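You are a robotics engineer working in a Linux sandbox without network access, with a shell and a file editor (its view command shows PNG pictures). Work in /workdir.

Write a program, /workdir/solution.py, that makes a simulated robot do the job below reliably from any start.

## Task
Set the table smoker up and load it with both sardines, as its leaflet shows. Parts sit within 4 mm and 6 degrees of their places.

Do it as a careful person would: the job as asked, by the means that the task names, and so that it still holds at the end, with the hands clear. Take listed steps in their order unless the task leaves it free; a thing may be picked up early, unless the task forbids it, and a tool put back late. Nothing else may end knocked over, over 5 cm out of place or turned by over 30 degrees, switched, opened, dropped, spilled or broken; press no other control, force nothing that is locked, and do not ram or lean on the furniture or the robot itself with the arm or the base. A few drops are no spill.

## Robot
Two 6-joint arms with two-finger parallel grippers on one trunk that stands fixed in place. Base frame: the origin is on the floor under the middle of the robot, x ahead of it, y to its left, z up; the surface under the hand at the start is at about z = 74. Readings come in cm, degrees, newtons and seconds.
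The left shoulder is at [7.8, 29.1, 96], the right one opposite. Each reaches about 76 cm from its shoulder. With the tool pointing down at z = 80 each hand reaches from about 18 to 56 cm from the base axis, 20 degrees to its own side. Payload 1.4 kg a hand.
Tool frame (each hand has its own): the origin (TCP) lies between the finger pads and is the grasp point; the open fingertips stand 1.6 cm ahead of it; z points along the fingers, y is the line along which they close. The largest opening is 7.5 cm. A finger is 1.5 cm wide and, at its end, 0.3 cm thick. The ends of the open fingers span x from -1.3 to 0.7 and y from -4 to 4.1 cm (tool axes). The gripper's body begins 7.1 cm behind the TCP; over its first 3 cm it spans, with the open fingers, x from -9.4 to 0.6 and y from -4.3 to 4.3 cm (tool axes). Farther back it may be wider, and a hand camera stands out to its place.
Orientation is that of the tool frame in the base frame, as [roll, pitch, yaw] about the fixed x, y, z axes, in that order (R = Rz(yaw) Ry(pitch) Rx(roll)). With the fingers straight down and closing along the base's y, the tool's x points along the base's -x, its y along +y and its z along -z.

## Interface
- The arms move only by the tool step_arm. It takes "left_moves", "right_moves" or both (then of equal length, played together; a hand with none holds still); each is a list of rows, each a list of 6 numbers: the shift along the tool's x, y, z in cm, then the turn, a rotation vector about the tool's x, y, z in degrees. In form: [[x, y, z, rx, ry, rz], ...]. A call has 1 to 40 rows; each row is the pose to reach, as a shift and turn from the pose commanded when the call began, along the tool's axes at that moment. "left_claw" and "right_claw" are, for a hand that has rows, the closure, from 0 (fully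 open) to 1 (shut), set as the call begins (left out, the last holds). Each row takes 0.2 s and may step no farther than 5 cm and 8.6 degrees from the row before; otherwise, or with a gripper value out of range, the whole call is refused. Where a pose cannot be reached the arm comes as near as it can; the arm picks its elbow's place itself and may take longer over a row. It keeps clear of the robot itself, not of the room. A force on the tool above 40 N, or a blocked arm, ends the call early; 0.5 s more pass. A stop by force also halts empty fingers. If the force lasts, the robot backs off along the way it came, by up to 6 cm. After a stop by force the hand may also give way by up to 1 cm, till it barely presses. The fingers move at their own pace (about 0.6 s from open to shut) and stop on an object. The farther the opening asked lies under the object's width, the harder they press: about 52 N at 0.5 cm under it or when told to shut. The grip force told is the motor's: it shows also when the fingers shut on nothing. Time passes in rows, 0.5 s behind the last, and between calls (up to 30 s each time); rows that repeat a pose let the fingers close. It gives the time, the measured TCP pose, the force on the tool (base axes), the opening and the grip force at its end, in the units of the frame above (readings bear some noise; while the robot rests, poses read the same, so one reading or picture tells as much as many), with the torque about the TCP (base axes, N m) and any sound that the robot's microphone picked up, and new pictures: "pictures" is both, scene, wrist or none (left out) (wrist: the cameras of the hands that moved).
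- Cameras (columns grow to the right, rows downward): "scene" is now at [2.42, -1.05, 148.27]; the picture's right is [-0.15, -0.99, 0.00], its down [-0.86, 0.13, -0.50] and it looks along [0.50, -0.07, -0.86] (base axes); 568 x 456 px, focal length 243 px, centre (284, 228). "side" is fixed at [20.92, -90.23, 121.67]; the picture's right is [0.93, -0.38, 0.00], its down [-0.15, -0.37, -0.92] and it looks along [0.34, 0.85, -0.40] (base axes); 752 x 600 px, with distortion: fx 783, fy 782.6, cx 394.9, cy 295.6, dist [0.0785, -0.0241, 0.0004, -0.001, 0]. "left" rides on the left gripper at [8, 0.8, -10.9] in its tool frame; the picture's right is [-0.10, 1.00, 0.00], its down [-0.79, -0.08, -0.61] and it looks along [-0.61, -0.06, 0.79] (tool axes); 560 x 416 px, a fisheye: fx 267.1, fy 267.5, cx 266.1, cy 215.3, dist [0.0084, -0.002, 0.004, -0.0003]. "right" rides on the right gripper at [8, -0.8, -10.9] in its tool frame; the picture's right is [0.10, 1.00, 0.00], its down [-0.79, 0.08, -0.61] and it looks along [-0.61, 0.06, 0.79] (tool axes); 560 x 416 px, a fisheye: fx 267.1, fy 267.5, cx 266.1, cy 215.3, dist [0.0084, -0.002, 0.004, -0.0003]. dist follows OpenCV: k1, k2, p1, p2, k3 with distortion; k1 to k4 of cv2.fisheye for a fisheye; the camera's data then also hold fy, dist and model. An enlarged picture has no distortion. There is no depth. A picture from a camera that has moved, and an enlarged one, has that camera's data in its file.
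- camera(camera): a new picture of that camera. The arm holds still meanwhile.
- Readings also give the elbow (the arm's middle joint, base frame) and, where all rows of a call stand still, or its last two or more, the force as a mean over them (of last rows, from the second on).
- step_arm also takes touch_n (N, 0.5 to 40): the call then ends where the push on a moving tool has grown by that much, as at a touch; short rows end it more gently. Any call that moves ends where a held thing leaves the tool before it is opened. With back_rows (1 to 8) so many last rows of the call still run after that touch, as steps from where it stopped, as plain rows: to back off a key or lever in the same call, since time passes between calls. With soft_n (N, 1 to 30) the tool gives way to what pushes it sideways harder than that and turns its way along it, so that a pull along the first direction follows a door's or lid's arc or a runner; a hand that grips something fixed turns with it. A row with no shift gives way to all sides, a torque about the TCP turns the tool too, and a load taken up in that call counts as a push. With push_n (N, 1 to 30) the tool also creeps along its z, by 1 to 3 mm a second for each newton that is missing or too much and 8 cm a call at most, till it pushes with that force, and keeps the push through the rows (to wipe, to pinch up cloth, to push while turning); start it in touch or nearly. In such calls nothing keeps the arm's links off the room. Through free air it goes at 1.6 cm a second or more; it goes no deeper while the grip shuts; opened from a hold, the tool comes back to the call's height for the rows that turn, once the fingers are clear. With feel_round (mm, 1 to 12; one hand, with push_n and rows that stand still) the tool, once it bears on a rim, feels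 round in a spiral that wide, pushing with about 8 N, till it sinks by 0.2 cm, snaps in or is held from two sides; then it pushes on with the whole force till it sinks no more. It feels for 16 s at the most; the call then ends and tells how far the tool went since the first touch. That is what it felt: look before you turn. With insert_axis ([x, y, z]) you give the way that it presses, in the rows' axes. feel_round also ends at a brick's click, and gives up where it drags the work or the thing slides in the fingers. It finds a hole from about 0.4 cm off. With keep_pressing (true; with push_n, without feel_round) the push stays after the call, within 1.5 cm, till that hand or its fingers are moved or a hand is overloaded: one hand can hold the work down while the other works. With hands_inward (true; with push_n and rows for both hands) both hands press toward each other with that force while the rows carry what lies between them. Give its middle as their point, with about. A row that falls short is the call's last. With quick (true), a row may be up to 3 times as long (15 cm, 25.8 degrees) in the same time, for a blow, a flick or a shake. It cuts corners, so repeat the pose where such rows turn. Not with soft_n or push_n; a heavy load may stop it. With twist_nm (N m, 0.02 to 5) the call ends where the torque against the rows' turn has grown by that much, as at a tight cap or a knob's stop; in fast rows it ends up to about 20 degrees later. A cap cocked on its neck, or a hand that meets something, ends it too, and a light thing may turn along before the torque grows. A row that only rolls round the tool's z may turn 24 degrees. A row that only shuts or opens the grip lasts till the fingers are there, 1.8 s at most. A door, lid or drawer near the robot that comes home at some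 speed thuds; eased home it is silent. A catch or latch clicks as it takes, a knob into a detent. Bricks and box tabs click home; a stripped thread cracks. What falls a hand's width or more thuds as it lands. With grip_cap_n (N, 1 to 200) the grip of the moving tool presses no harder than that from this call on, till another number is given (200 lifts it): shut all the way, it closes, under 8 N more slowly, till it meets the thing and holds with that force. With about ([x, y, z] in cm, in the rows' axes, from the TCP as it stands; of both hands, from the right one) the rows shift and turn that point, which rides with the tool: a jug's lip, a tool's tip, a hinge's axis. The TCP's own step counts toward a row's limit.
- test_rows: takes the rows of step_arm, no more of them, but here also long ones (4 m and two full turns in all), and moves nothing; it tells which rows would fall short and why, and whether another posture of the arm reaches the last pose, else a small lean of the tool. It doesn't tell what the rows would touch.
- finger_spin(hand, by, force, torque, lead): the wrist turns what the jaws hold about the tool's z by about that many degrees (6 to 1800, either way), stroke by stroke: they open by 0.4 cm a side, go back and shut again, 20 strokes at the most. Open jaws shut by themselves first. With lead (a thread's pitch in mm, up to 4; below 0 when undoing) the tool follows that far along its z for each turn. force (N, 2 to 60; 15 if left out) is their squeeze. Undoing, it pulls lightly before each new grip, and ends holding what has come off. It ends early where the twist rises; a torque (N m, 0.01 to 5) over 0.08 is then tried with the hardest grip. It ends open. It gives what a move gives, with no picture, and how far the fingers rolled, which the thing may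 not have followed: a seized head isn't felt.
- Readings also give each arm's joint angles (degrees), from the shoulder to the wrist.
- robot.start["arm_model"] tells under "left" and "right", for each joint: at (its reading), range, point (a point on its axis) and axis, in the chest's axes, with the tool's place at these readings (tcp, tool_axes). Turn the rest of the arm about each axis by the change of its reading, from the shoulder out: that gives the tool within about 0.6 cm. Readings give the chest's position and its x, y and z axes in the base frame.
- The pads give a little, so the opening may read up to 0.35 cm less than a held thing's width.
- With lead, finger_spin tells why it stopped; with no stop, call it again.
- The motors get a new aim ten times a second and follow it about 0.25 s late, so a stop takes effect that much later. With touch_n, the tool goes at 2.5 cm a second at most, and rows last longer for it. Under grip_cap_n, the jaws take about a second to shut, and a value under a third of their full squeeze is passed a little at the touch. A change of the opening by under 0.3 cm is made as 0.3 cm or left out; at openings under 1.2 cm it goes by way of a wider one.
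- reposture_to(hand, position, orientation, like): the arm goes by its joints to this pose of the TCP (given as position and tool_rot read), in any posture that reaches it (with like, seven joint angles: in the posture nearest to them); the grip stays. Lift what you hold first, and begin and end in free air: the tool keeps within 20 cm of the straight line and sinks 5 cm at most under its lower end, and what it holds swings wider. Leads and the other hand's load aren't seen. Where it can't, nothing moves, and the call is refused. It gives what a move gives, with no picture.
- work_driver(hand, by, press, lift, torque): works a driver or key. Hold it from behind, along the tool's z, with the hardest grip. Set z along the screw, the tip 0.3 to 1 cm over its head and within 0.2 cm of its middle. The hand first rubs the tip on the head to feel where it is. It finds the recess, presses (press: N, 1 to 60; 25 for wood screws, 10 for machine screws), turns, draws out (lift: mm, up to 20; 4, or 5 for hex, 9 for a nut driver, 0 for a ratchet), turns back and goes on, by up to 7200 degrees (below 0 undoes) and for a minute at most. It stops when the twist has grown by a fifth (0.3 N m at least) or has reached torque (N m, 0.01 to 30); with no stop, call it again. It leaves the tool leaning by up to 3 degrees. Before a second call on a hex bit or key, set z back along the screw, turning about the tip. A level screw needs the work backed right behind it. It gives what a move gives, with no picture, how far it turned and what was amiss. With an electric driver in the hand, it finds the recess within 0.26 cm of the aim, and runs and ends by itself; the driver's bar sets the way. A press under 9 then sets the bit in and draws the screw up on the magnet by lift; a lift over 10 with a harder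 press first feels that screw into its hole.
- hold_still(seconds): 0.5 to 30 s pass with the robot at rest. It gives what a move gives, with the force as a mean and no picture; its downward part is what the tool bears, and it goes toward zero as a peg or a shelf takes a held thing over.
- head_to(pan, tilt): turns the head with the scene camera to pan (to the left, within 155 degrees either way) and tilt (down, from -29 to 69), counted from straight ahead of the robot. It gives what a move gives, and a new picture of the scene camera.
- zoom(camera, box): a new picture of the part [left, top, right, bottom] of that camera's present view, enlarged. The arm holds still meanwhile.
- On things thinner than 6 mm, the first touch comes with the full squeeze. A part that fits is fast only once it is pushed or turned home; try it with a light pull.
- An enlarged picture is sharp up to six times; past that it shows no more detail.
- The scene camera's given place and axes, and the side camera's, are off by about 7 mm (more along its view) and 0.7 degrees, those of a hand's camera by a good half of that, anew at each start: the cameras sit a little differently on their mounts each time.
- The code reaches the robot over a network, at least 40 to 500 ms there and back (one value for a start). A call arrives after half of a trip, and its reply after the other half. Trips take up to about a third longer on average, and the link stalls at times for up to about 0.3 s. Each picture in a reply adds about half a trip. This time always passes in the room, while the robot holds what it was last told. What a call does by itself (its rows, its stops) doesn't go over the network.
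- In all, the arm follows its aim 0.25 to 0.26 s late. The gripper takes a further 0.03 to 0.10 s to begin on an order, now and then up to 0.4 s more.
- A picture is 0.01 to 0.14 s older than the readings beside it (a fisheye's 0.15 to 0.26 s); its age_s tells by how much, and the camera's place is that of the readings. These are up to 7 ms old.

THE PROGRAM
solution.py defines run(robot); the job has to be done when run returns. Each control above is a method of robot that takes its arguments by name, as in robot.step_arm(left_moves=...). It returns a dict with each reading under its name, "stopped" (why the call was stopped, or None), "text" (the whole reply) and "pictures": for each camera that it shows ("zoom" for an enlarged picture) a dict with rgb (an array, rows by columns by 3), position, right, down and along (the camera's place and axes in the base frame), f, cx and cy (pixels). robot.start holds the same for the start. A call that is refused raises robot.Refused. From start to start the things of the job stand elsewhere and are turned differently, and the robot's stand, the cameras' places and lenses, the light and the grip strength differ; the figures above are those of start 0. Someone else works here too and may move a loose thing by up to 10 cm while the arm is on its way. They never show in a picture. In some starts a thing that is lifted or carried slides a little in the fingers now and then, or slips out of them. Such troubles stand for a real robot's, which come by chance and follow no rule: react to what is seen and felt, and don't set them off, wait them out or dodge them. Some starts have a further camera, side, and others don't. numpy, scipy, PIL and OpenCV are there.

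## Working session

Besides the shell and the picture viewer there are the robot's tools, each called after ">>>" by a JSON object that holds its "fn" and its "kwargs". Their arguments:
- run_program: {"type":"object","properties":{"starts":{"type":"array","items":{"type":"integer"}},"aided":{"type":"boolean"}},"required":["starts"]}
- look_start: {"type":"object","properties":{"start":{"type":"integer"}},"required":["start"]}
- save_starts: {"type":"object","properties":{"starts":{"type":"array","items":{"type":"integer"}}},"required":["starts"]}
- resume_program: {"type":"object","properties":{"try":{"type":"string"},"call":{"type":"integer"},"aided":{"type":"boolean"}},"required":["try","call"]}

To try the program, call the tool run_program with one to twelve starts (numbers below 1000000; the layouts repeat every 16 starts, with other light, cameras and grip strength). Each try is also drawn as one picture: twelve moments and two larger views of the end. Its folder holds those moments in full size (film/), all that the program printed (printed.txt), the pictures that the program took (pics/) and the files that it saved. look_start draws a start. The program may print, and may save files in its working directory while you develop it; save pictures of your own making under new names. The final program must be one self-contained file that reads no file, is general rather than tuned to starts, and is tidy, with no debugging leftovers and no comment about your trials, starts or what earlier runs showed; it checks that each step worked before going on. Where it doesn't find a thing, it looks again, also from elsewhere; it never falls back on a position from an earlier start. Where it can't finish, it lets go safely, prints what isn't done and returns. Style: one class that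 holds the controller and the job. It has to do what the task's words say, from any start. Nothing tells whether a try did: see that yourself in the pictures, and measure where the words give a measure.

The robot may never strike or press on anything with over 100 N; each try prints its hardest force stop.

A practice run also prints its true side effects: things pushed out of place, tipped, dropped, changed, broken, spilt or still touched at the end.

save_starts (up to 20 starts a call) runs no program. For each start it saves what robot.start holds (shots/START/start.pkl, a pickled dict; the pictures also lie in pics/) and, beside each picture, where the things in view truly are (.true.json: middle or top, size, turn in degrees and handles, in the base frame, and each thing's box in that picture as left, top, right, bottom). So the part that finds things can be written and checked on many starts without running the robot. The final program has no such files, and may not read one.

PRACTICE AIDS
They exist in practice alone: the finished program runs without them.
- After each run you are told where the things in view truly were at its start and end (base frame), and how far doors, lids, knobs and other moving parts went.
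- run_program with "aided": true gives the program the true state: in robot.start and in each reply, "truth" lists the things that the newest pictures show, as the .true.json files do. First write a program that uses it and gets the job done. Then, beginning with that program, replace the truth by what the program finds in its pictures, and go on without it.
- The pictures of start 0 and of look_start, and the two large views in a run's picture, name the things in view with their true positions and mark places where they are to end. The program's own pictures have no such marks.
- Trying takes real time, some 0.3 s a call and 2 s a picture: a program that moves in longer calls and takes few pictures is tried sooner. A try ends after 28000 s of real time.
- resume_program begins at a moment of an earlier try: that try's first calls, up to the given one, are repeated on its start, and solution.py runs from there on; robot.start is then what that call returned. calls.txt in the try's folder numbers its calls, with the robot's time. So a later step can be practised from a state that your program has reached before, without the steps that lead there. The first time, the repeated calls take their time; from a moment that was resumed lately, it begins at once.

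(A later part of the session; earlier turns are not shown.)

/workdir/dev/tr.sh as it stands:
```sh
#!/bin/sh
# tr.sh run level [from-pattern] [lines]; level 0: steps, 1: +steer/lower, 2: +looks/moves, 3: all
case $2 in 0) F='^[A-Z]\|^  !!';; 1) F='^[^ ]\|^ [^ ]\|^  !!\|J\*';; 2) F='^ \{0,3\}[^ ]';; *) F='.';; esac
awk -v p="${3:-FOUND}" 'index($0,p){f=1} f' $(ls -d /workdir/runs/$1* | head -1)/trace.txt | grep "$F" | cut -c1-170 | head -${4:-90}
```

```bash
cd /workdir; cat src/p3_vision.py
```

```text
# ---------------------------------------------------------------- pictures

DIRECTIONS = 12
Match = namedtuple('Match', 'pose share score count information pull')


def camera_pose(picture):
    u, _, v = np.linalg.svd(np.array([picture['right'], picture['down'], picture['along']], float).T)
    return pose(picture['position'], u @ v)


def project(picture, points):
    """Pixels of points given in the camera's frame."""
    if picture.get('model') == 'fisheye':
        r = np.hypot(points[..., 0], points[..., 1]) + 1e-9
        a = np.arctan2(r, points[..., 2])
        scale = a * np.polyval(np.r_[np.array(picture['dist'])[::-1], 1], a * a) / r
    else:
        scale = 1 / np.maximum(points[..., 2], 1e-3)
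    focal = np.array([picture['f'], picture.get('fy', picture['f'])])
    return points[..., :2] * scale[..., None] * focal + [picture['cx'] - .5, picture['cy'] - .5]


def in_view(picture, points):
    pixels = project(picture, points)
    inside = ((pixels > 2) & (pixels < np.array(picture['rgb'].shape[1::-1]) - 3)).all(-1)
    return inside & (points[..., 2] > np.maximum(.56 * np.linalg.norm(points, axis=-1), 1))


def with_edges(picture, cover=(), fish=None):
    """The picture with its gradient tensor and, for each direction, the distance to the nearest edge in quarter pixels.
    Edges are left out within the hull of cover, points in the camera's frame. For a fish at that distance, thin bright
    lines such as wires are left out too, and the blue-green of its back counts for more."""
    light = np.log(picture['rgb'].astype(np.float32) + 30)
    if fish:
        wire = cv2.getStructuringElement(cv2.MORPH_ELLIPSE, (int(.45 * picture['f'] / fish) // 2 * 2 + 1,) * 2)
        light = np.dstack([cv2.morphologyEx(light.mean(2), cv2.MORPH_OPEN, wire),
                           4 * cv2.GaussianBlur(light[..., 1:].mean(2) - light[..., 0], (0, 0), 1.2)])
    light = cv2.GaussianBlur(light, (0, 0), .9)
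    gx, gy = cv2.Scharr(light, -1, 1, 0) / 32, cv2.Scharr(light, -1, 0, 1) / 32
    xx, xy, yy = (gx * gx).mean(2), (gx * gy).mean(2), (gy * gy).mean(2)
    angle, strength = .5 * np.arctan2(2 * xy, xx - yy), np.sqrt(np.hypot(2 * xy, xx - yy))
    noise = max(.008, 3 * float(np.percentile(strength, 35)))
    mask = np.ones_like(strength)
    if len(cover):
        cv2.fillConvexPoly(mask, cv2.convexHull(np.clip(project(picture, cover), -2000, 2000).astype(np.int32)), 0)
        mask = cv2.erode(mask, np.ones((9, 9)))
        xx, xy, yy, strength = xx * mask, xy * mask, yy * mask, strength * mask
    x, y = np.meshgrid(*(np.arange(n, dtype=np.float32) for n in strength.shape[::-1]))
    ridge = strength > noise
    for side in (-1, 1):
        ridge &= strength >= cv2.remap(strength, x + side * np.cos(angle), y + side * np.sin(angle), cv2.INTER_LINEAR)
    nearest = []
    for k in range(DIRECTIONS):
        on = ridge & (np.cos(2 * (angle - k * np.pi / DIRECTIONS)) > np.cos(2.2 * np.pi / DIRECTIONS))
        on &= cv2.boxFilter(on.astype(np.uint8), -1, (5, 5), normalize=False) >= 4
        nearest.append(np.minimum(4 * cv2.distanceTransform((~on).astype(np.uint8), cv2.DIST_L2, 3), 255))
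    return dict(picture, cover=cover, clear=mask > 0, tensor=np.dstack([xx, xy, yy]), noise=noise,
                nearest=np.array(nearest, np.uint8))


def seen_edges(picture, members, T, blockers, count):
    """Edge points of members, (shape, pose in a frame that is at T from the camera), which neither they nor
    blockers, (shape, pose from the camera, margin), hide; with their directions and edge numbers."""
    found = []
    blockers = list(blockers) + [(shape, T @ M, -.02) for shape, M in members]
    for index, (shape, M) in enumerate(members):
        points, ways, numbers = outline(shape, inv(T @ M)[:3, 3], .15 if shape.body else .3)
        found.append((apply(M, points), ways @ M[:3, :3].T, np.where(numbers < 0, -1, numbers + 1000 * index)))
    points, ways, numbers = (np.concatenate(column) for column in zip(*found))
    keep = np.flatnonzero(in_view(picture, apply(T, points)))
    x, y = project(picture, apply(T, points[keep])).astype(int).T
    keep = keep[picture['clear'][y, x]]
    for shape, B, margin in blockers:
        keep = keep[~hidden(shape, apply(inv(B) @ T, points[keep]), inv(B)[:3, 3], margin)]
    keep = keep[np.linspace(0, len(keep) - 1, min(count, len(keep))).astype(int)]
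    return points[keep], ways[keep], numbers[keep]


def linearised(picture, T, points, ways):
    """Pixels of edge points, the edges' normals there, and how the pixels move with a nudge of T."""
    placed = apply(T, points)
    pixels = project(picture, placed)
    slope = np.stack([project(picture, placed + step) - pixels for step in np.eye(3) * 1e-3], -1) * 1e3
    along = (slope @ (ways @ T[:3, :3].T)[..., None])[..., 0]
    along /= np.linalg.norm(along, axis=1)[:, None] + 1e-9
    return pixels, np.c_[-along[:, 1], along[:, 0]], np.concatenate([slope, np.cross((placed - T[:3, 3])[:, None], slope)], -1)


def direction_bins(normals):
    return np.round(np.arctan2(normals[:, 1], normals[:, 0]) / np.pi * DIRECTIONS).astype(int) % DIRECTIONS


def signs(numbers):
    return np.where(numbers < 0, -1, 1)


def search(picture, members, T0, covariance, blockers, tries=1200):
    """The pose near T0 whose edges lie closest to the picture's, by an annealed random search."""
    random = np.random.default_rng(0)
    root = np.linalg.cholesky(covariance + 1e-10 * np.eye(6))
    height, width = picture['rgb'].shape[:2]
    best, pool, blur = np.zeros(6), None, None
    while True:
        T = nudge(T0, root @ best)
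        points, ways, numbers = seen_edges(picture, members, T, blockers, 200)
        if len(points) < 12:
            return T
        pixels, normals, slope = linearised(picture, T, points, ways)
        slope = slope @ root
        across = np.einsum('ni,nij->nj', normals, slope)
        stiffness = across.T @ across / len(points)
        if pool is None:
            if np.trace(stiffness) < .7:
                return T
            blur = float(np.clip(np.sqrt(np.trace(stiffness)) / 3, 1.5, 9))
            pool = np.vstack([best, 1.3 * random.standard_normal((2 * tries, 6))])
        else:
            steps = random.standard_normal((tries, 6)) @ np.linalg.cholesky(np.linalg.inv(2 * np.eye(6) + stiffness / blur ** 2)).T
            pool = np.vstack([pool, pool[(random.random(tries) ** 2 * len(pool)).astype(int)] + steps * random.uniform(.3, 1.2, (tries, 1))])
        x, y = (np.clip(pixels[:, i] + (pool - best) @ slope[:, i].T + .5, 0, size - 1).astype(int) for i, size in enumerate((width, height)))
        gain = 1 / (1 + (np.arange(256) / 4 / blur) ** 2)
        score = gain[picture['nearest'].ravel()[(direction_bins(normals) * height + y) * width + x]] @ signs(numbers) / len(points)
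        pool = pool[np.argsort(.004 * (pool ** 2).sum(1) - score)[:60]]
        best = pool[0]
        if blur < 1.1:
            return nudge(T0, root @ best)
        blur *= .72


def edge_offsets(picture, pixels, normals, reach):
    """How far along its normal each point is from an edge of the picture (99 for none), and that edge's weight."""
    steps = np.arange(-reach - .5, reach + .6, .5)
    places = (pixels[:, None] + steps[:, None] * normals[:, None]).astype(np.float32)
    xx, xy, yy = np.moveaxis(cv2.remap(picture['tensor'], places[..., 0], places[..., 1], cv2.INTER_LINEAR), -1, 0)
    nx, ny = normals[:, :1], normals[:, 1:]
    across = xx * nx * nx + 2 * xy * nx * ny + yy * ny * ny
    profile = cv2.GaussianBlur(np.sqrt(np.maximum(across - 4 * (xx + yy - across), 0)).astype(np.float32), (5, 1), .9)
    before, here, after = profile[:, :-2], profile[:, 1:-1], profile[:, 2:]
    peak = (here >= before) & (here > after) & (here > .8 * picture['noise'])
    offset = steps[1:-1] + .25 * (before - after) / np.minimum(before - 2 * here + after, -1e-9)
    weight = here / (here + 2 * picture['noise'])
    chosen = np.arange(len(pixels)), np.where(peak, weight / (1 + (2 * offset / reach) ** 2), 0).argmax(1)
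    return np.where(peak[chosen], offset[chosen], 99.), weight[chosen] * peak[chosen]


def match(picture, members, T0, covariance, blockers=()):
    """Fits members, expected at T0 from the camera, to the picture's edges. Gives the pose, the share of their edge
    points that met an edge, a finer score, and the evidence on the nudge from T0 as an information matrix and vector."""
    T = search(picture, members, T0, covariance, blockers)
    prior = np.linalg.inv(covariance + 1e-10 * np.eye(6))
    for turn_number, reach in enumerate((3, 3, 2.5, 2.5, 2, 2)):
        if turn_number % 3 == 0:
            points, ways, numbers = seen_edges(picture, members, T, blockers, 600)
        if len(points) < 12:
            return Match(T0, 0., 0., 0, np.zeros((6, 6)), np.zeros(6))
        pixels, normals, slope = linearised(picture, T, points, ways)
        across = np.einsum('ni,nij->nj', normals, slope)
        offset, weight = edge_offsets(picture, pixels, normals, reach)
        variance = .3 ** 2 + (.03 * np.linalg.norm(across[:, :3], axis=1)) ** 2
        _, edge, size = np.unique(numbers, return_inverse=True, return_counts=True)
        weighted = across.T * weight * (numbers >= 0) / variance / (1 + offset ** 2 / (4 * variance)) ** 2 / (2 + size[edge] / 4)
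        information, pull = weighted @ across, weighted @ (offset + across @ between(T0, T))
        T = nudge(T0, np.linalg.solve(information + prior, pull))
    met = np.abs(offset[numbers >= 0]) < 1.5
    return Match(T, met.sum() / max(len(met), 1), np.mean(signs(numbers) / (1 + offset ** 2)), len(met), information, pull)


def tempered(found, floor):
    """A match's evidence, made no surer than the covariance floor allows."""
    softening = np.linalg.inv(np.eye(6) + found.information @ floor)
    return softening @ found.information, softening @ found.pull


def faces_as_taken(picture, T, blockers):
    """Whether the end of a cup at T that the camera sees looks as it should, the top speckled with chips and the bottom
    plain; None if too little of it shows."""
    points = seen_edges(picture, [(CUP_ENDS, EYE)], T, blockers, 600)[0]
    facing = -T[:3, 2] @ T[:3, 3] / np.linalg.norm(T[:3, 3])
    if len(points) < 35 or abs(facing) < .25:
        return None
    x, y = project(picture, apply(T, points)).round().astype(int).T
    blue = np.log(cv2.blur(picture['rgb'], (3, 3))[y, x, 2] + 30.)
    return (np.median(np.abs(blue[2:] - blue[:-2])) > .09) == (facing > 0)


def from_above(picture, camera, region):
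    """The picture as its camera would take it looking straight down, cut to a region (x0, x1, y0, y1) of the table."""
    x0, x1, y0, y1 = region
    above, scale = pose(camera[:3, 3], np.diag([1., -1, -1])), 9
    view = dict(f=scale * (camera[2, 3] - TABLE), cx=scale * (camera[0, 3] - x0), cy=scale * (y1 - camera[1, 3]))
    x, y = np.meshgrid(np.arange(x0, x1, 1 / scale) + .5 / scale, np.arange(y1, y0, -1 / scale) - .5 / scale)
    pixels = project(picture, apply(inv(camera), np.dstack([x, y, np.full_like(x, TABLE)]))).astype(np.float32)
    rgb = cv2.remap(picture['rgb'], pixels[..., 0], pixels[..., 1], cv2.INTER_LINEAR, borderMode=cv2.BORDER_REFLECT)
    return with_edges(dict(view, rgb=rgb)), above


def candidates(view, above, region, members, level, step, yaws, count=6):
    """The likeliest places for members lying flat at that level, in a view from above."""
    xs, ys = np.arange(region[0], region[1], step), np.arange(region[2], region[3], step)
    gain = (1 / (1 + (np.arange(256) / 4 / (5 * step)) ** 2)).astype(np.float32)
    gains = gain[np.pad(view['nearest'], ((0, 0), (1, 1), (1, 1)), constant_values=255)]
    scores = np.zeros((len(yaws), len(ys), len(xs)), np.float32)
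    for score, yaw in zip(scores, yaws):
        T = inv(above) @ flat(xs.mean(), ys.mean(), level, yaw)
        points, ways, numbers = seen_edges(view, members, T, (), 100)
        pixels, normals, slope = linearised(view, T, points, ways)
        for (u, v), k, scale, sign in zip(pixels + 1.5, direction_bins(normals), slope[:, 0, 0], signs(numbers)):
            rows = np.clip(v - scale * (ys - ys.mean()), 0, gains.shape[1] - 1).astype(int)
            columns = np.clip(u + scale * (xs - xs.mean()), 0, gains.shape[2] - 1).astype(int)
            score += int(sign) * gains[k][rows][:, columns]
    places = []
    for _ in range(count):
        k, j, i = np.unravel_index(scores.argmax(), scores.shape)
        places.append(flat(xs[i], ys[j], level, yaws[k]))
        alike = np.abs((np.array(yaws) - yaws[k] + 180) % 360 - 180) < 100
        scores[np.ix_(alike | (yaws[-1] < 180), np.abs(ys - ys[j]) < 2.5, np.abs(xs - xs[i]) < 2.5)] = 0
    return places
```

```bash
cd /workdir/dev; python ov.py 031_start66 a.png c3 k.8 101 103 105r 107r 111r 115r; python ov.py 031_start78 b.png c3 k.8 109r 111r 117r; python - <<'E'
import cv2,numpy as np
a=cv2.imread('/workdir/v/a.png'); b=cv2.imread('/workdir/v/b.png'); cv2.imwrite('/workdir/v/a.png',np.vstack([a,b]))
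E
```

```text
(no output)
```

View /workdir/v/a.png

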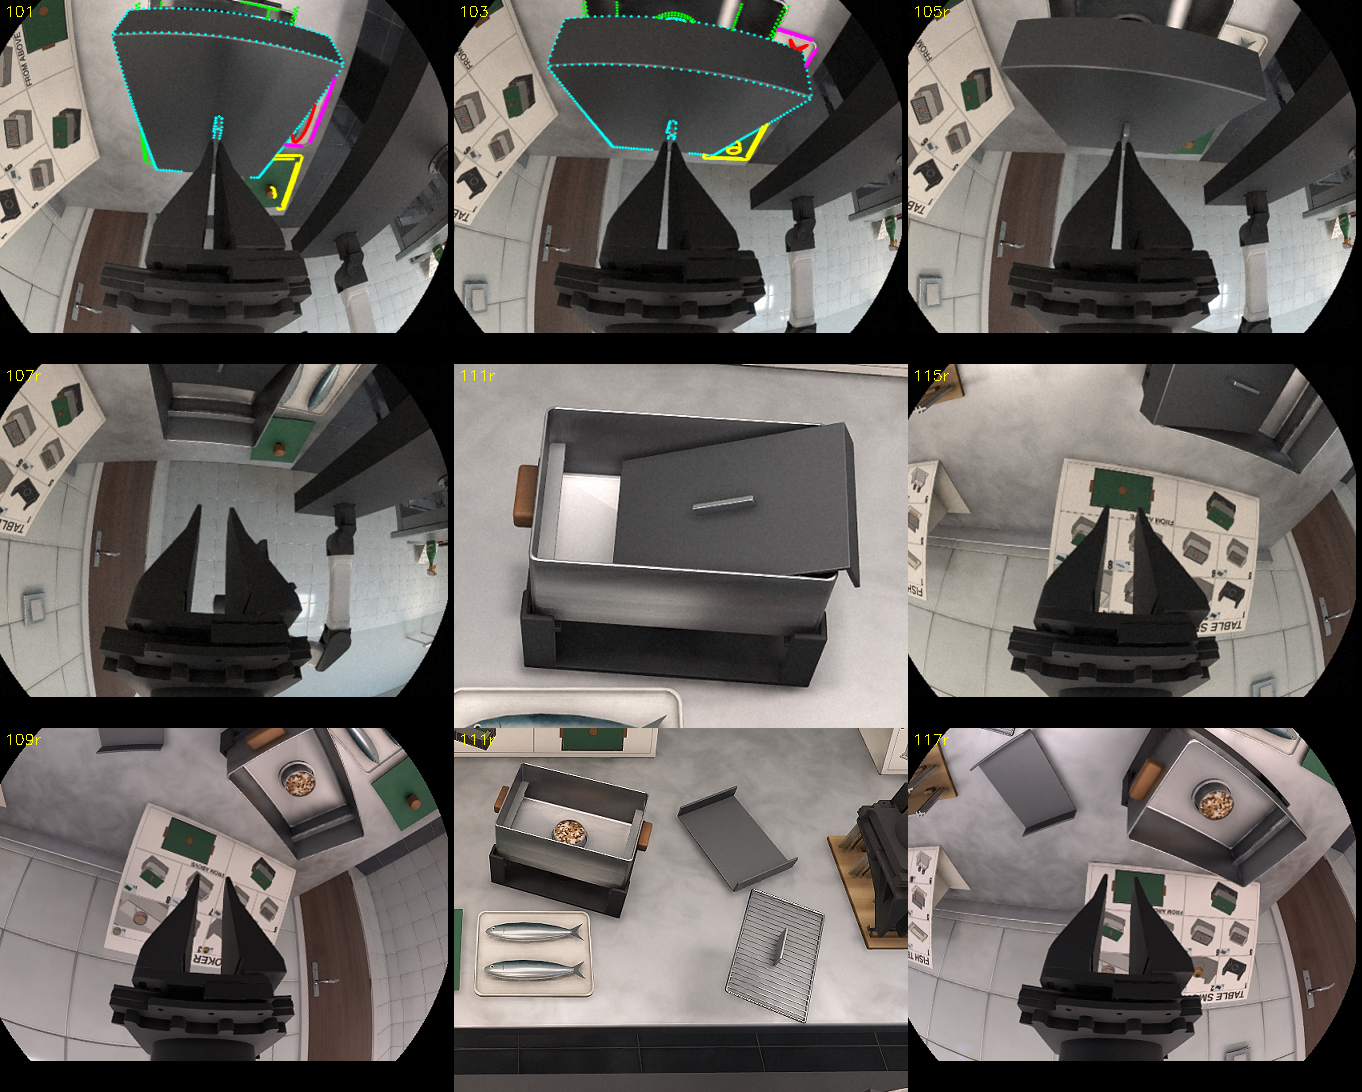

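```bash
cd /workdir; sh dev/tr.sh 031_start68 1 "" 400 | cut -c1-150 | grep -v "^ relax\|s   $\|^ steer\|^ lower" | head -75
```

```text
FOUND sta[54 2]178 pan[55 24]91 lid[39 21]87 pla[59 -27]85 bur[46 -11]-0 tra[32 1]93 sar[35 1]-87 sar[30 0]-86 rac[32 -31]79 cup[30 -14]-0 missing 
PICK burner left lean 30 [-0.2 0.3 2.9] side 120 t=40
SEAT burner far [54.1 1.6 74.6] strain 0.0
SEATED burner [.06 .01 .02 .00] true [0.0 -0.1 0.0 -0.0 0.0] err[.05 .06 .01 -.00]
PICK stand right lean 30 [0.5 0.1 2.3] side -167 t=117
   #37 r staJ*64 [-.01 -.01 .12][-4.1 -0.5 -0.3] 
ARRANGED [54.1 1.7] 178 -> [46.2 -6.7] -106
   #45 s tra 17 sar1 11 bur 8 staJ*80 [1.16 1.29 -.40][-1.1 3.9 1.3] 
   #47 s sar2 15 sar1 18 traJ*100 [.40 .85 -.57][0.0 3.3 4.9] 
   #48 s sar2 14 sar1J*82 [.69 .87 -.60][0.0 3.5 5.2] 
   #49 s sar2J*78 [.10 .81 -.55][0.0 3.4 5.0] 
PICK pan left lean 30 [0.1 5.7 7.1] side 91 t=216
SEAT pan far [45.0 -7.9 80.2] strain 0.1
PICK pan right lean 10 [0.0 5.7 7.1] side -110 t=341
   #75 r sar1 37 sar2 34 lid 32 panJ*71 [-.57 .58 1.32][-2.0 3.5 -1.1] 
   #77 r panJ*68 [-.16 .06 -.20][-0.1 -0.7 -0.2] 
SEAT pan NEAR [44.9 -8.0 80.2] strain 0.0
PICK pan right lean 10 [0.0 5.7 7.1] side -110 t=446
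SEAT pan NEAR [44.8 -8.0 80.2] strain 0.0
SEATED pan [.15 .07 1.13 .23] true [0.1 0.4 0.0 0.0 4.0] err[-.03 -.11 .07 .23]
PICK cup right lean 20 [-0.1 -0.2 2.5] side -105 t=538
   #117 r cupJ*65 [-.21 -.10 -.08][0.2 0.3 0.6] 
TROUBLE the cup is not where it was
   #123 s cupJ*93 [-.79 2.59 -1.76][0.0 0.0 -0.0] 
PICK cup right lean 15 [0.0 -0.2 2.5] side -75 t=571
   #124 r tra 33 cupJ*63 [-.79 -.47 -.50][-0.8 -0.8 -0.9] 
   #128 r cupJ*75 sar1 27 tra 38 [-.05 -.06 .80][0.1 0.2 -0.5] 
SEAT cup far [45.0 -8.0 80.7] strain 0.0
   #129 r cup*71 pan*79 staJ*70 [-.00 -.01 .03][-0.7 0.0 -0.3] 
   #130 s panJ*85 sta*77 [.00 -.03 .03][-0.0 0.0 0.0] err[.19 -.02 .14]-0.0
SEATED cup [.10 .01 .06 .00] true [0.1 0.0 0.1 0.0 4.0] err[-.02 .01 -.06 -.00]
PICK plate right lean 20 [0.0 0.3 4.3] side 175 t=698
SEAT plate far [45.1 -7.9 80.7] strain 0.0
   #157 r plaJ*74 pan*86 sta*73 [.04 -.24 -.46][9.9 0.8 0.4] 
   #158 s pan*81 sta*79 plaJ*86 handJ* [-.02 .00 -.34][-1.6 -0.7 -0.0] err[-.06 .32 .43]-0.7
   #161 r plaJ*87 pan*84 sta*72 [.02 -.45 .39][-1.5 -0.1 -0.1] 
   #167 r plaJ*85 pan*85 sta*72 [.07 -.20 -.46][7.9 0.7 0.7] 
   #168 s pan*81 sta*78 plaJ*86 handJ* [.06 -.09 -.28][-1.5 -1.2 -0.2] err[-.06 .22 .30]-0.7
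   #169 r pla*83 pan*82 staJ*72 [.02 -.06 .13][-0.6 -0.1 0.3] 
   #173 r plaJ*82 pan*83 sta*72 [.03 -.14 -.63][10.8 1.0 0.2] 
   #174 s pan*80 sta*75 plaJ*87 handJ* [.04 -.07 -.26][-1.3 -0.3 0.4] err[-.01 .21 .24]-0.4
   #176 s pan*83 sta*78 plaJ*83 handJ* [-.03 -.07 -.25][-0.6 -0.0 -0.0] err[-.03 .23 .28]-0.3
   #179 r plaJ*85 pan*73 [.03 .09 -.77][12.6 0.7 0.8] 
   #181 r plaJ*83 pan*83 [-.01 .04 -.05][-0.2 0.1 -0.2] 
TROUBLE the plate is not in the hand as it was
DROP plate from 86.0 [44.6 -7.7 86.0]
TROUBLE the right hand was stopped: stopped in row 4 (right hand): the held thing left the tool; t
FOUND pla[45 -9]71 missing 
PICK plate right lean 15 [-0.2 0.0 4.3] side -110 t=956
   #198 r plaJ*96 [-1.37 .87 .61][-1.5 -0.6 0.5] 
SEAT plate NEAR [45.1 -7.9 80.7] strain 0.0
UNSEATED plate [.28 .00 .18 .25] true [0.2 0.3 0.1 0.0 4.0] err[-.07 .04 -.05 -.25]
PICK plate right lean 20 [-0.3 0.0 4.3] side -111 t=1020
SEAT plate NEAR [45.1 -7.9 80.7] strain 0.0
SEATED plate [.21 .01 .20 .05] true [0.1 0.3 0.1 1.0 4.0] err[-.05 .03 -.05 -1.05]
PICK rack right lean 15 [-0.1 0.0 2.7] side -101 t=1090
SEAT rack far [45.3 -8.0 84.4] strain 0.0
   #241 r rac*72 panJ*92 handJ* [.02 .03 -.01][0.2 0.2 0.2] 
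TROUBLE the rack does not go into its seat
PUT rack [32.0 -30.0 74.0] 80
PICK rack right lean 15 [0.1 0.0 2.7] side 80 t=1326
SEAT rack far [45.5 -7.9 84.4] strain 0.0
   #295 r rac*71 pan*49 staJ*56 [.01 .02 -.03][0.2 0.1 0.1] 
   #296 s panJ*84 sta*70 racJ*79 handJ* [.50 .34 -.41][2.0 -1.4 1.9] err[.01 .06 .03]-0.6
   #309 r racJ*71 pan*61 [.01 .11 -.11][-2.2 0.1 -0.3] 
   #315 r rac*67 pan*47 staJ*87 [.01 -.02 -.04][0.4 0.1 0.1] 
   #316 s panJ*77 sta*70 rac*86 [-.06 -.03 -.07][0.1 0.0 0.0] err[-.10 .36 .45]0.6
   #319 r rac*59 panJ*58 handJ* [-.01 .05 .05][-0.5 -0.0 -0.1] 
   #320 s pan*83 sta*68 racJ*90 handJ* [-.69 -.28 -.22][2.3 -5.5 5.3] err[.03 .09 .24]-1.3
SEATED rack [.06 .01 .17 .29] true [-0.0 -0.2 -0.0 0.0 4.0] err[-.02 .10 .01 -.29]
PICK sardine 1 right lean 20 [-1.0 0.0 1.9] side -93 t=1542
SEAT sardine 1 far [48.2 -8.8 84.7] strain 0.0
SEATED sardine 1 [.19 .00 .06 .23] true [0.1 -2.7 -0.2 1.0 4.0] err[-.14 .02 .05 -.76]
PICK sardine 2 right lean 15 [-1.1 0.0 1.9] side -93 t=1652
SEAT sardine 2 far [42.9 -6.9 85.0] strain 0.0
```

View /workdir/runs/031_start68/film.png

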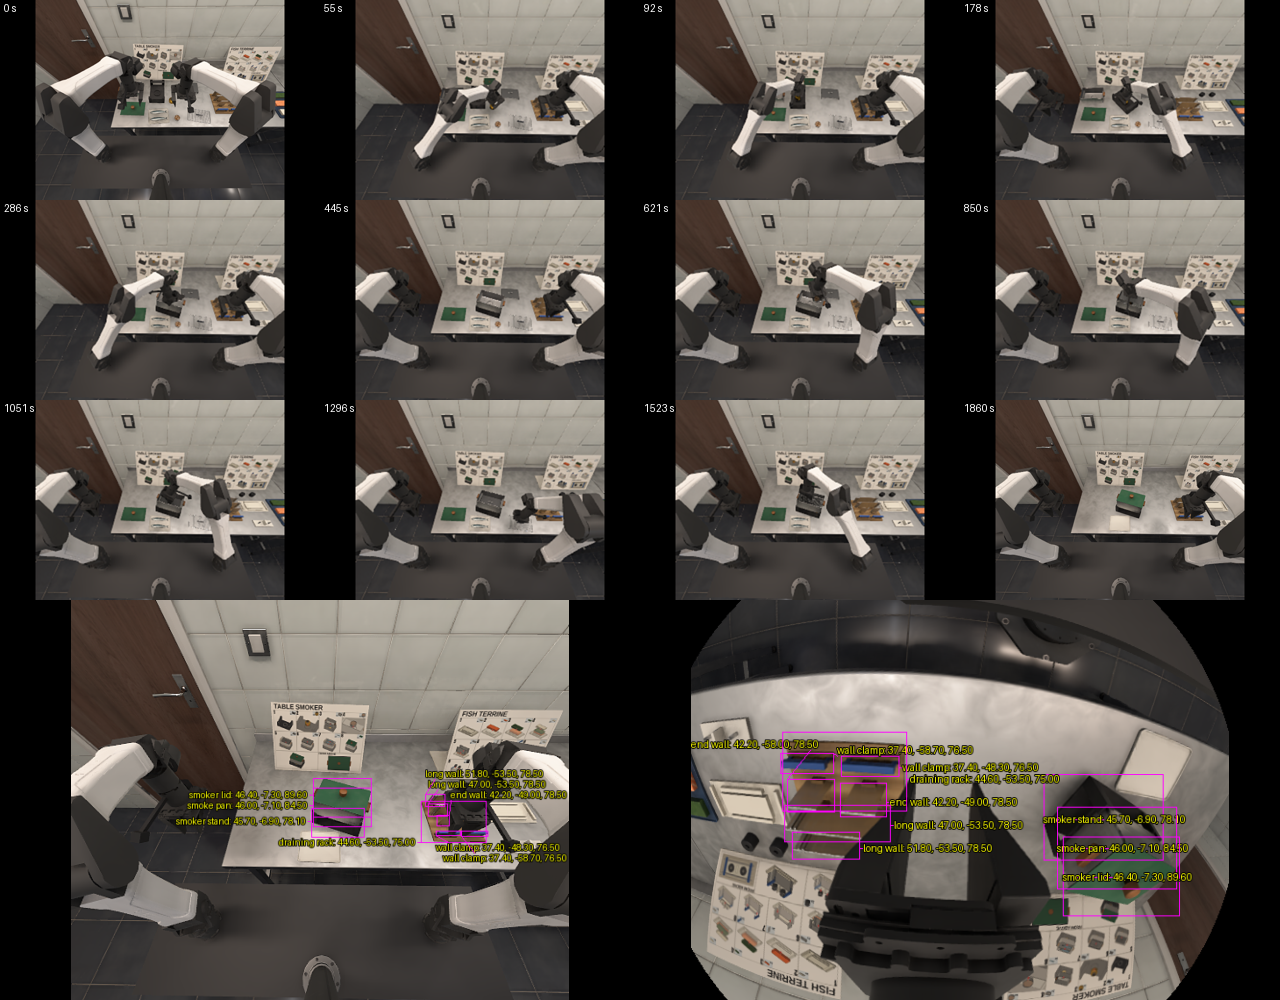

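```bash
cd /workdir; sh dev/tr.sh 031_start68 2 "PICK stand" 400 | cut -c1-150 | head -50; cd dev; python ov.py 031_start68 a.png c3 k.8 33 36 38 40 41 43
```

```text
PICK stand right lean 30 [0.5 0.1 2.3] side -167 t=117
  move r 33 dq [52.0 56.7 -52.3 -33.2 -10.6 35.7] qerr [-0.0 -0.3 0.4 -0.4 -0.1 0.1] err [.03 -.01 .06] F [2 0 3]
  grip right 7.5 -> 7.5 0.0
   #31 r sta*78 [.95 .77 1.48][0.2 2.9 0.6] 
  move r 9 dq [-0.2 8.8 -5.1 -3.6 2.9 -1.7] qerr [-0.1 0.2 -0.8 0.8 0.1 0.1] err [.02 -.01 .13] F [-9 -6 1]
   #32 r sta*82 [-.27 .11 .04][-0.0 -0.4 0.2] 
   #33 r sta*77 [-.02 -.02 .00][-0.0 -0.2 -0.1] 
 steer right 1 [-.14 -.03] side 0.15 z[-.04 -.00]
 lower right 0.1 3 [-.20 -.16] side 0.26 z[.01 .03] F [-10 -7 1]
   #34 r sta*71 [.03 -.02 -.04][0.1 0.0 0.1] 
  grip right 0.0 -> 5.96 54.8
  move r 9 dq [0.0 -0.8 -0.7 1.5 -0.0 0.0] qerr [0.0 0.6 0.3 -1.2 -0.0 0.0] err [.12 .08 -.63] F [6 3 -11]
   #35 r sta*76 [.04 .04 .03][-0.2 0.3 0.2] 
  move r 14 dq [-1.4 -10.9 19.3 -9.0 8.7 -14.5] qerr [-0.1 1.8 -0.9 -1.9 -0.8 1.2] err [.73 .14 -.96] F [12 7 -12]
   #36 r sta*81 [-.00 -.01 .01][-0.0 -0.2 -0.1] 
  move r 14 dq [-2.5 -3.2 3.1 2.3 8.8 -15.4] qerr [-0.0 0.7 0.5 0.9 -0.5 -0.5] err [-.62 -.61 -.98] F [10 6 -15]
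   #37 r staJ*64 [-.01 -.01 .12][-4.1 -0.5 -0.3] 
  move r 13 dq [-2.8 -1.5 0.3 2.6 8.6 -15.2] qerr [0.1 0.6 0.6 0.9 -1.2 0.5] err [-.72 -.65 -1.04] F [1 0 -15]
   #38 r sta*64 [-.01 -.05 .01][-0.4 -0.1 -0.1] 
  move r 15 dq [-1.8 -3.7 4.6 2.4 7.5 -16.9] qerr [0.2 0.8 0.3 1.0 0.7 -0.9] err [-.87 -.05 -.82] F [10 5 -16]
   #39 r sta*66 [.00 .00 .01][0.0 -0.1 -0.1] 
  move r 13 dq [-1.8 -2.6 2.6 5.3 3.8 -16.7] qerr [0.0 0.7 0.5 0.2 0.3 -0.6] err [-.60 -.17 -.81] F [11 5 -19]
   #40 r sta*64 [-.00 .00 -.00][0.1 -0.1 -0.1] 
  move r 5 dq [0.9 -4.2 6.0 -3.8 -0.5 1.6] qerr [-0.1 0.6 0.5 0.9 0.4 -0.4] err [-.75 -.34 -.66] F [6 2 -18]
   #41 r sta*63 [.00 -.00 .01][-0.1 -0.1 -0.0] 
 lower right -0.2 2 [.65 .22] side 0.70 z[.44 .51] F [2 -0 -11]
 relax right
  grip right 7.5 -> 7.48 0.1
  move r 12 dq [0.0 -5.4 -4.0 9.4 0.0 0.0] qerr [-0.1 0.1 0.3 0.0 0.0 -0.1] err [-.16 -.14 -.21] F [-0 0 -3]
   #42 r cup 32 lid 7 sta*64 [-.07 -.31 .23][0.4 -0.9 -0.0] 
ARRANGED [54.1 1.7] 178 -> [46.2 -6.7] -106
  move r 27 dq [-40.3 -39.7 22.5 28.4 -27.5 46.0] qerr [0.0 0.4 0.2 0.1 0.1 -0.2] err [-.11 .07 -.22] F [-5 1 -3]
   #43 s sar2 13 tra 29 sar1 21 bur 5 sta 17  
   #44 s sar2 14 tra 27 sar1 24 bur 10 sta 16  
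   #45 s tra 17 sar1 11 bur 8 staJ*80 [1.16 1.29 -.40][-1.1 3.9 1.3] 
   #46 s tra 11 sar1 17 bur*97 sta*83 [.01 .01 -.23][-0.1 0.1 -0.0] err[-.01 -.01 -.03]-0.0
   #47 s sar2 15 sar1 18 traJ*100 [.40 .85 -.57][0.0 3.3 4.9] 
   #48 s sar2 14 sar1J*82 [.69 .87 -.60][0.0 3.5 5.2] 
   #49 s sar2J*78 [.10 .81 -.55][0.0 3.4 5.0] 
PICK pan left lean 30 [0.1 5.7 7.1] side 91 t=216
  move l 23 dq [-18.7 39.7 -34.8 -6.0 -33.1 69.5] qerr [-0.1 -0.1 0.1 0.1 0.5 -0.2] err [-.12 .09 -.05] F [-8 0 -1]
  grip left 3.0 -> 3.01 0.1
   #50 l tra 44 pla 33 rac 33 pan*71 [1.07 -1.12 -1.88][4.3 0.8 4.1] 
  move l 8 dq [-0.0 -1.5 12.2 -14.6 3.8 0.9] qerr [0.0 0.2 -0.5 0.4 -0.4 0.5] err [.12 -.09 .11] F [8 1 -2]
   #51 l pla 39 pan*74 [.16 .08 -.17][-0.0 0.2 -0.1] 
   #52 l pan*69 [.07 .03 .01][-0.0 0.1 0.1] 
 steer left 2 [-.02 -.02] side 0.03 z[.03 .04]
 lower left 0.1 5 [.20 -.05] side 0.22 z[-.20 -.10] F [-4 0 2]
   #53 l pan*69 [-.09 -.14 .04][-0.1 -0.0 0.0] 
  grip left 0.0 -> 0.28 54.9
```

View /workdir/v/a.png

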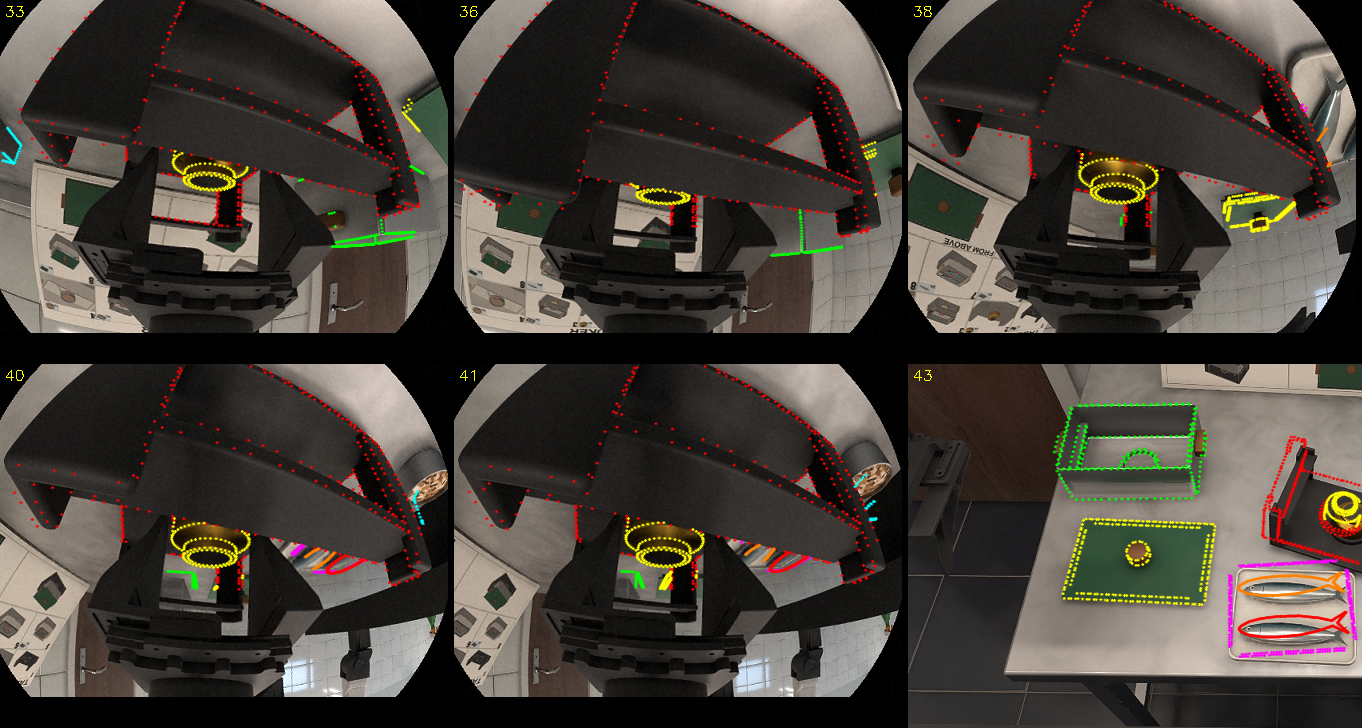

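```bash
cd /workdir/dev; sed -n 1,86p tracer.py | cut -c1-230
```

```text
"""development wrapper: logs what main.SmokerJob does into trace.txt and a tape for replay"""
import main, pickle, time, traceback, os, builtins
from main import *
np.set_printoptions(linewidth=220,suppress=True)
NAME={'smoker stand':'stand','spirit burner':'burner','smoke pan':'pan','wood chip cup':'cup','drip plate':'plate','wire rack':'rack','smoker lid':'lid','sardine tray':'tray','sardine':'sardine'}
MID={'stand':3.7,'burner':1.8,'pan':3.9,'cup':1,'plate':1.7,'rack':1.5,'sardine':.8,'lid':1.9,'tray':.45}
def f(a,n=2): return '['+' '.join('%.*f'%(n,v) for v in np.ravel(a)).replace('0.','.') +']' if n==2 and np.abs(a).max()<9.9 else '['+' '.join('%.*f'%(n,v) for v in np.ravel(a))+']'
def six(d): return f(d[:3])+f(np.degrees(d[3:]),1)
def lean(g): return -round(np.degrees(np.arctan2(g.pose[2,0],-g.pose[2,2])))
def centre(s,n): return apply(s.world(n),[0,0,MID[kind(n)]])
def true_of(s,truth,n):
    c=[t for t in truth or () if NAME.get(t['name'])==kind(n)]
    if not c: return None
    t=min(c,key=lambda t:np.linalg.norm(t['centre']-centre(s,n)))
    return t if kind(n)!='sardine' or np.linalg.norm(t['centre']-centre(s,n))<4 else None
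def rel_error(s,truth,a,b):
    """error of a's place relative to b, in b's axes, and of the relative yaw; true relative place"""
    A,B=true_of(s,truth,a),true_of(s,truth,b)
    if not A or not B: return None
    tr=flat(yaw=-B['yaw'])[:3,:3]@(np.array(A['centre'])-B['centre']); e=flat(yaw=-heading(s.world(b)))[:3,:3]@(centre(s,a)-centre(s,b))
    if abs((B['yaw']-heading(s.world(b))+180)%360-180)>90: tr=tr*[-1,-1,1]
    y=((heading(s.world(a))-heading(s.world(b)))-(A['yaw']-B['yaw'])+90)%180-90
    return np.r_[e-tr,y*(kind(a) not in ROUND)],np.r_[tr[:2],tr[2]+MID[kind(b)]-MID[kind(a)]-SEATS[kind(a)].height,((A['yaw']-B['yaw']+90)%180-90)*(kind(a) not in ROUND),A.get('tilt',0)]
class Traced(SmokerJob):
    def __init__(s,robot):
        s.out=open('trace.txt','w'); s.n=0; s.t0=time.time(); s.clock=0; s.moves=[]; s.events=[]; s.truth=None; s.tape=[]; s.jumps=[]; s.inobs=False; s.trims=0; s.depth=0
        main.print=lambda *a:(s.log('TROUBLE',' '.join(map(str,a))[:90]),s.events.append((round(s.clock),' '.join(map(str,a)).replace('hand was stopped: stopped in row','').replace('the ','')[:46])))
        super().__init__(robot)
    def log(s,*a): builtins.print(*a,file=s.out,flush=True)
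    def taped(s,op,*a,fn=None):
        if not s.depth: s.tape.append((op,a,dict(unsure=set(s.unsure),lost=set(s.lost),given_scene=s.given.get('scene'),known=set(s.local),done=list(s.done))))
        s.depth+=1
        try: return fn()
        finally: s.depth-=1
    def note(s,r):
        s.clock=r.get('clock',s.clock); s.reply=r; s.truth=r.get('truth',s.truth)
        odd={k:v for k,v in r.items() if 'reach' in k or 'sound' in k or 'heard' in k or 'micro' in k}
        if odd: s.log('  !!',odd)
        return s.taped('note',{k:v for k,v in r.items() if k not in('pictures','text','truth','arm_model')},fn=lambda:SmokerJob.note(s,r))
    def put(s,name,parent,T,c):
        old=s.relative(parent,name)[0] if name in s.local and name in PARTS and not (parent and name in s.chain(parent)) else None
        s.taped('put',name,parent,T,c,old,fn=lambda:SmokerJob.put(s,name,parent,T,c))
    def lay_flat(s,*a): s.taped('lay_flat',*a,fn=lambda:SmokerJob.lay_flat(s,*a))
    def doubt(s,name,c):
        if s.inobs and np.any(c): s.jumps.append(name)
        s.taped('doubt',name,c,fn=lambda:SmokerJob.doubt(s,name,c))
    def look(s,hand,*focus):
        r=s.robot.camera(camera=hand); s.truth=r.get('truth',s.truth)
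        return s.observe(hand+' camera',r['pictures'][hand],focus)
    def enlarge(s,points):
        z=s.robot.zoom
        class R:
            def zoom(_,**k):
                r=z(**k); s.truth=r.get('truth',s.truth); return r
        keep,s.robot=s.robot,R()
        try: return super().enlarge(points)
        finally: s.robot=keep
    def observe(s,camera,picture,focus):
        s.n+=1; before={n:s.world(n) for n in s.local}; s.jumps=[]; s.inobs=True
        state=pickle.dumps({k:getattr(s,k) for k in('parent','local','given','covariance','opening','unsure','done','lost')})
        sh=s.taped('observe',camera,s.n,focus,s.truth,fn=lambda:SmokerJob.observe(s,camera,picture,focus)); s.inobs=False
        os.makedirs('obs',exist_ok=True)
        pickle.dump(dict(camera=camera,picture={k:(v if k!='rgb' else cv2.imencode('.png',v)[1]) for k,v in picture.items()},focus=focus,state=state,after={n:inv(s.world(camera))@s.world(n) for n in s.local},opening=dict(s.opening
        h=camera.split()[0]
        txt=' '.join('%s%s%s%.0f'%(n[:3]+n[-1]*(' ' in n),'J'*(n in s.jumps),'*' if n in focus else ' ',100*v*LEAST_SHARE[kind(n)]) for n,v in sh.items() if n in focus or v<.6)
        mv=' '.join(six(between(inv(before[camera])@before[n],inv(s.world(camera))@s.world(n))) for n in focus[:1] if n in s.local)
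        e=rel_error(s,s.truth,*focus[:2]) if len(focus)>=2 and h=='scene' else None
        s.log('   #%d %s %s %s'%(s.n,h[0],txt+' handJ*'*any(x in s.jumps for x in HANDS),mv),'err'+f(e[0][:3])+'%.1f'%e[0][3] if e else '')
        return sh
    def drive(s,hand,route):
        q0=joints(hand,s.given[hand])[:6]
        super().drive(hand,route)
        q1=joints(hand,s.given[hand])[:6]; e=between(forward(hand,route[-1]),s.given[hand])
        s.moves.append(dict(hand=hand,q0=q0,route=np.array(route),q1=q1,aim=joints(hand,s.command[hand])[:6],free=not getattr(s,'low',0),load=[n for n in PARTS if n in s.local and s.parent[n]==hand],sag=s.sag(hand,q1),F=s.reply.ge
        s.log('     drive' if len(route)==3 else '  move',hand[0],len(route),'dq',f(route[-1]-q0,1),'qerr',f(q1-route[-1],1),'err',f(e[:3]),'F',f(s.reply[hand+'_wrist_force'],0))
    def state(s,frame,points,goal):
        m=s.miss(frame,points,goal); return '%s side %.2f z%s'%(f(m.mean(0)[:2]),np.linalg.norm(m[:,:2],axis=1).max(),f([-m[:,2].max(),-m[:,2].min()]))
    def trim(s,frame,points,goal,w):
        s.trims+=1; r=super().trim(frame,points,goal,w); s.log('      ->',s.state(frame,points,goal),'' if r else 'stall'); return r
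    def steer(s,frame,points,goal,watch,a):
        t=s.trims; super().steer(frame,points,goal,watch,a); s.log(' steer',frame,s.trims-t,s.state(frame,points,goal()))
    def lower(s,frame,points,above,level,a):
        t=s.trims; s.low=1
        try: h=super().lower(frame,points,above,level,a)
        finally: s.low=0
        s.log(' lower',frame,'%.1f'%level,s.trims-t,s.state(frame,points,above(level)),'F',f(s.reply[s.holder(frame)+'_wrist_force'],0)); return h
```

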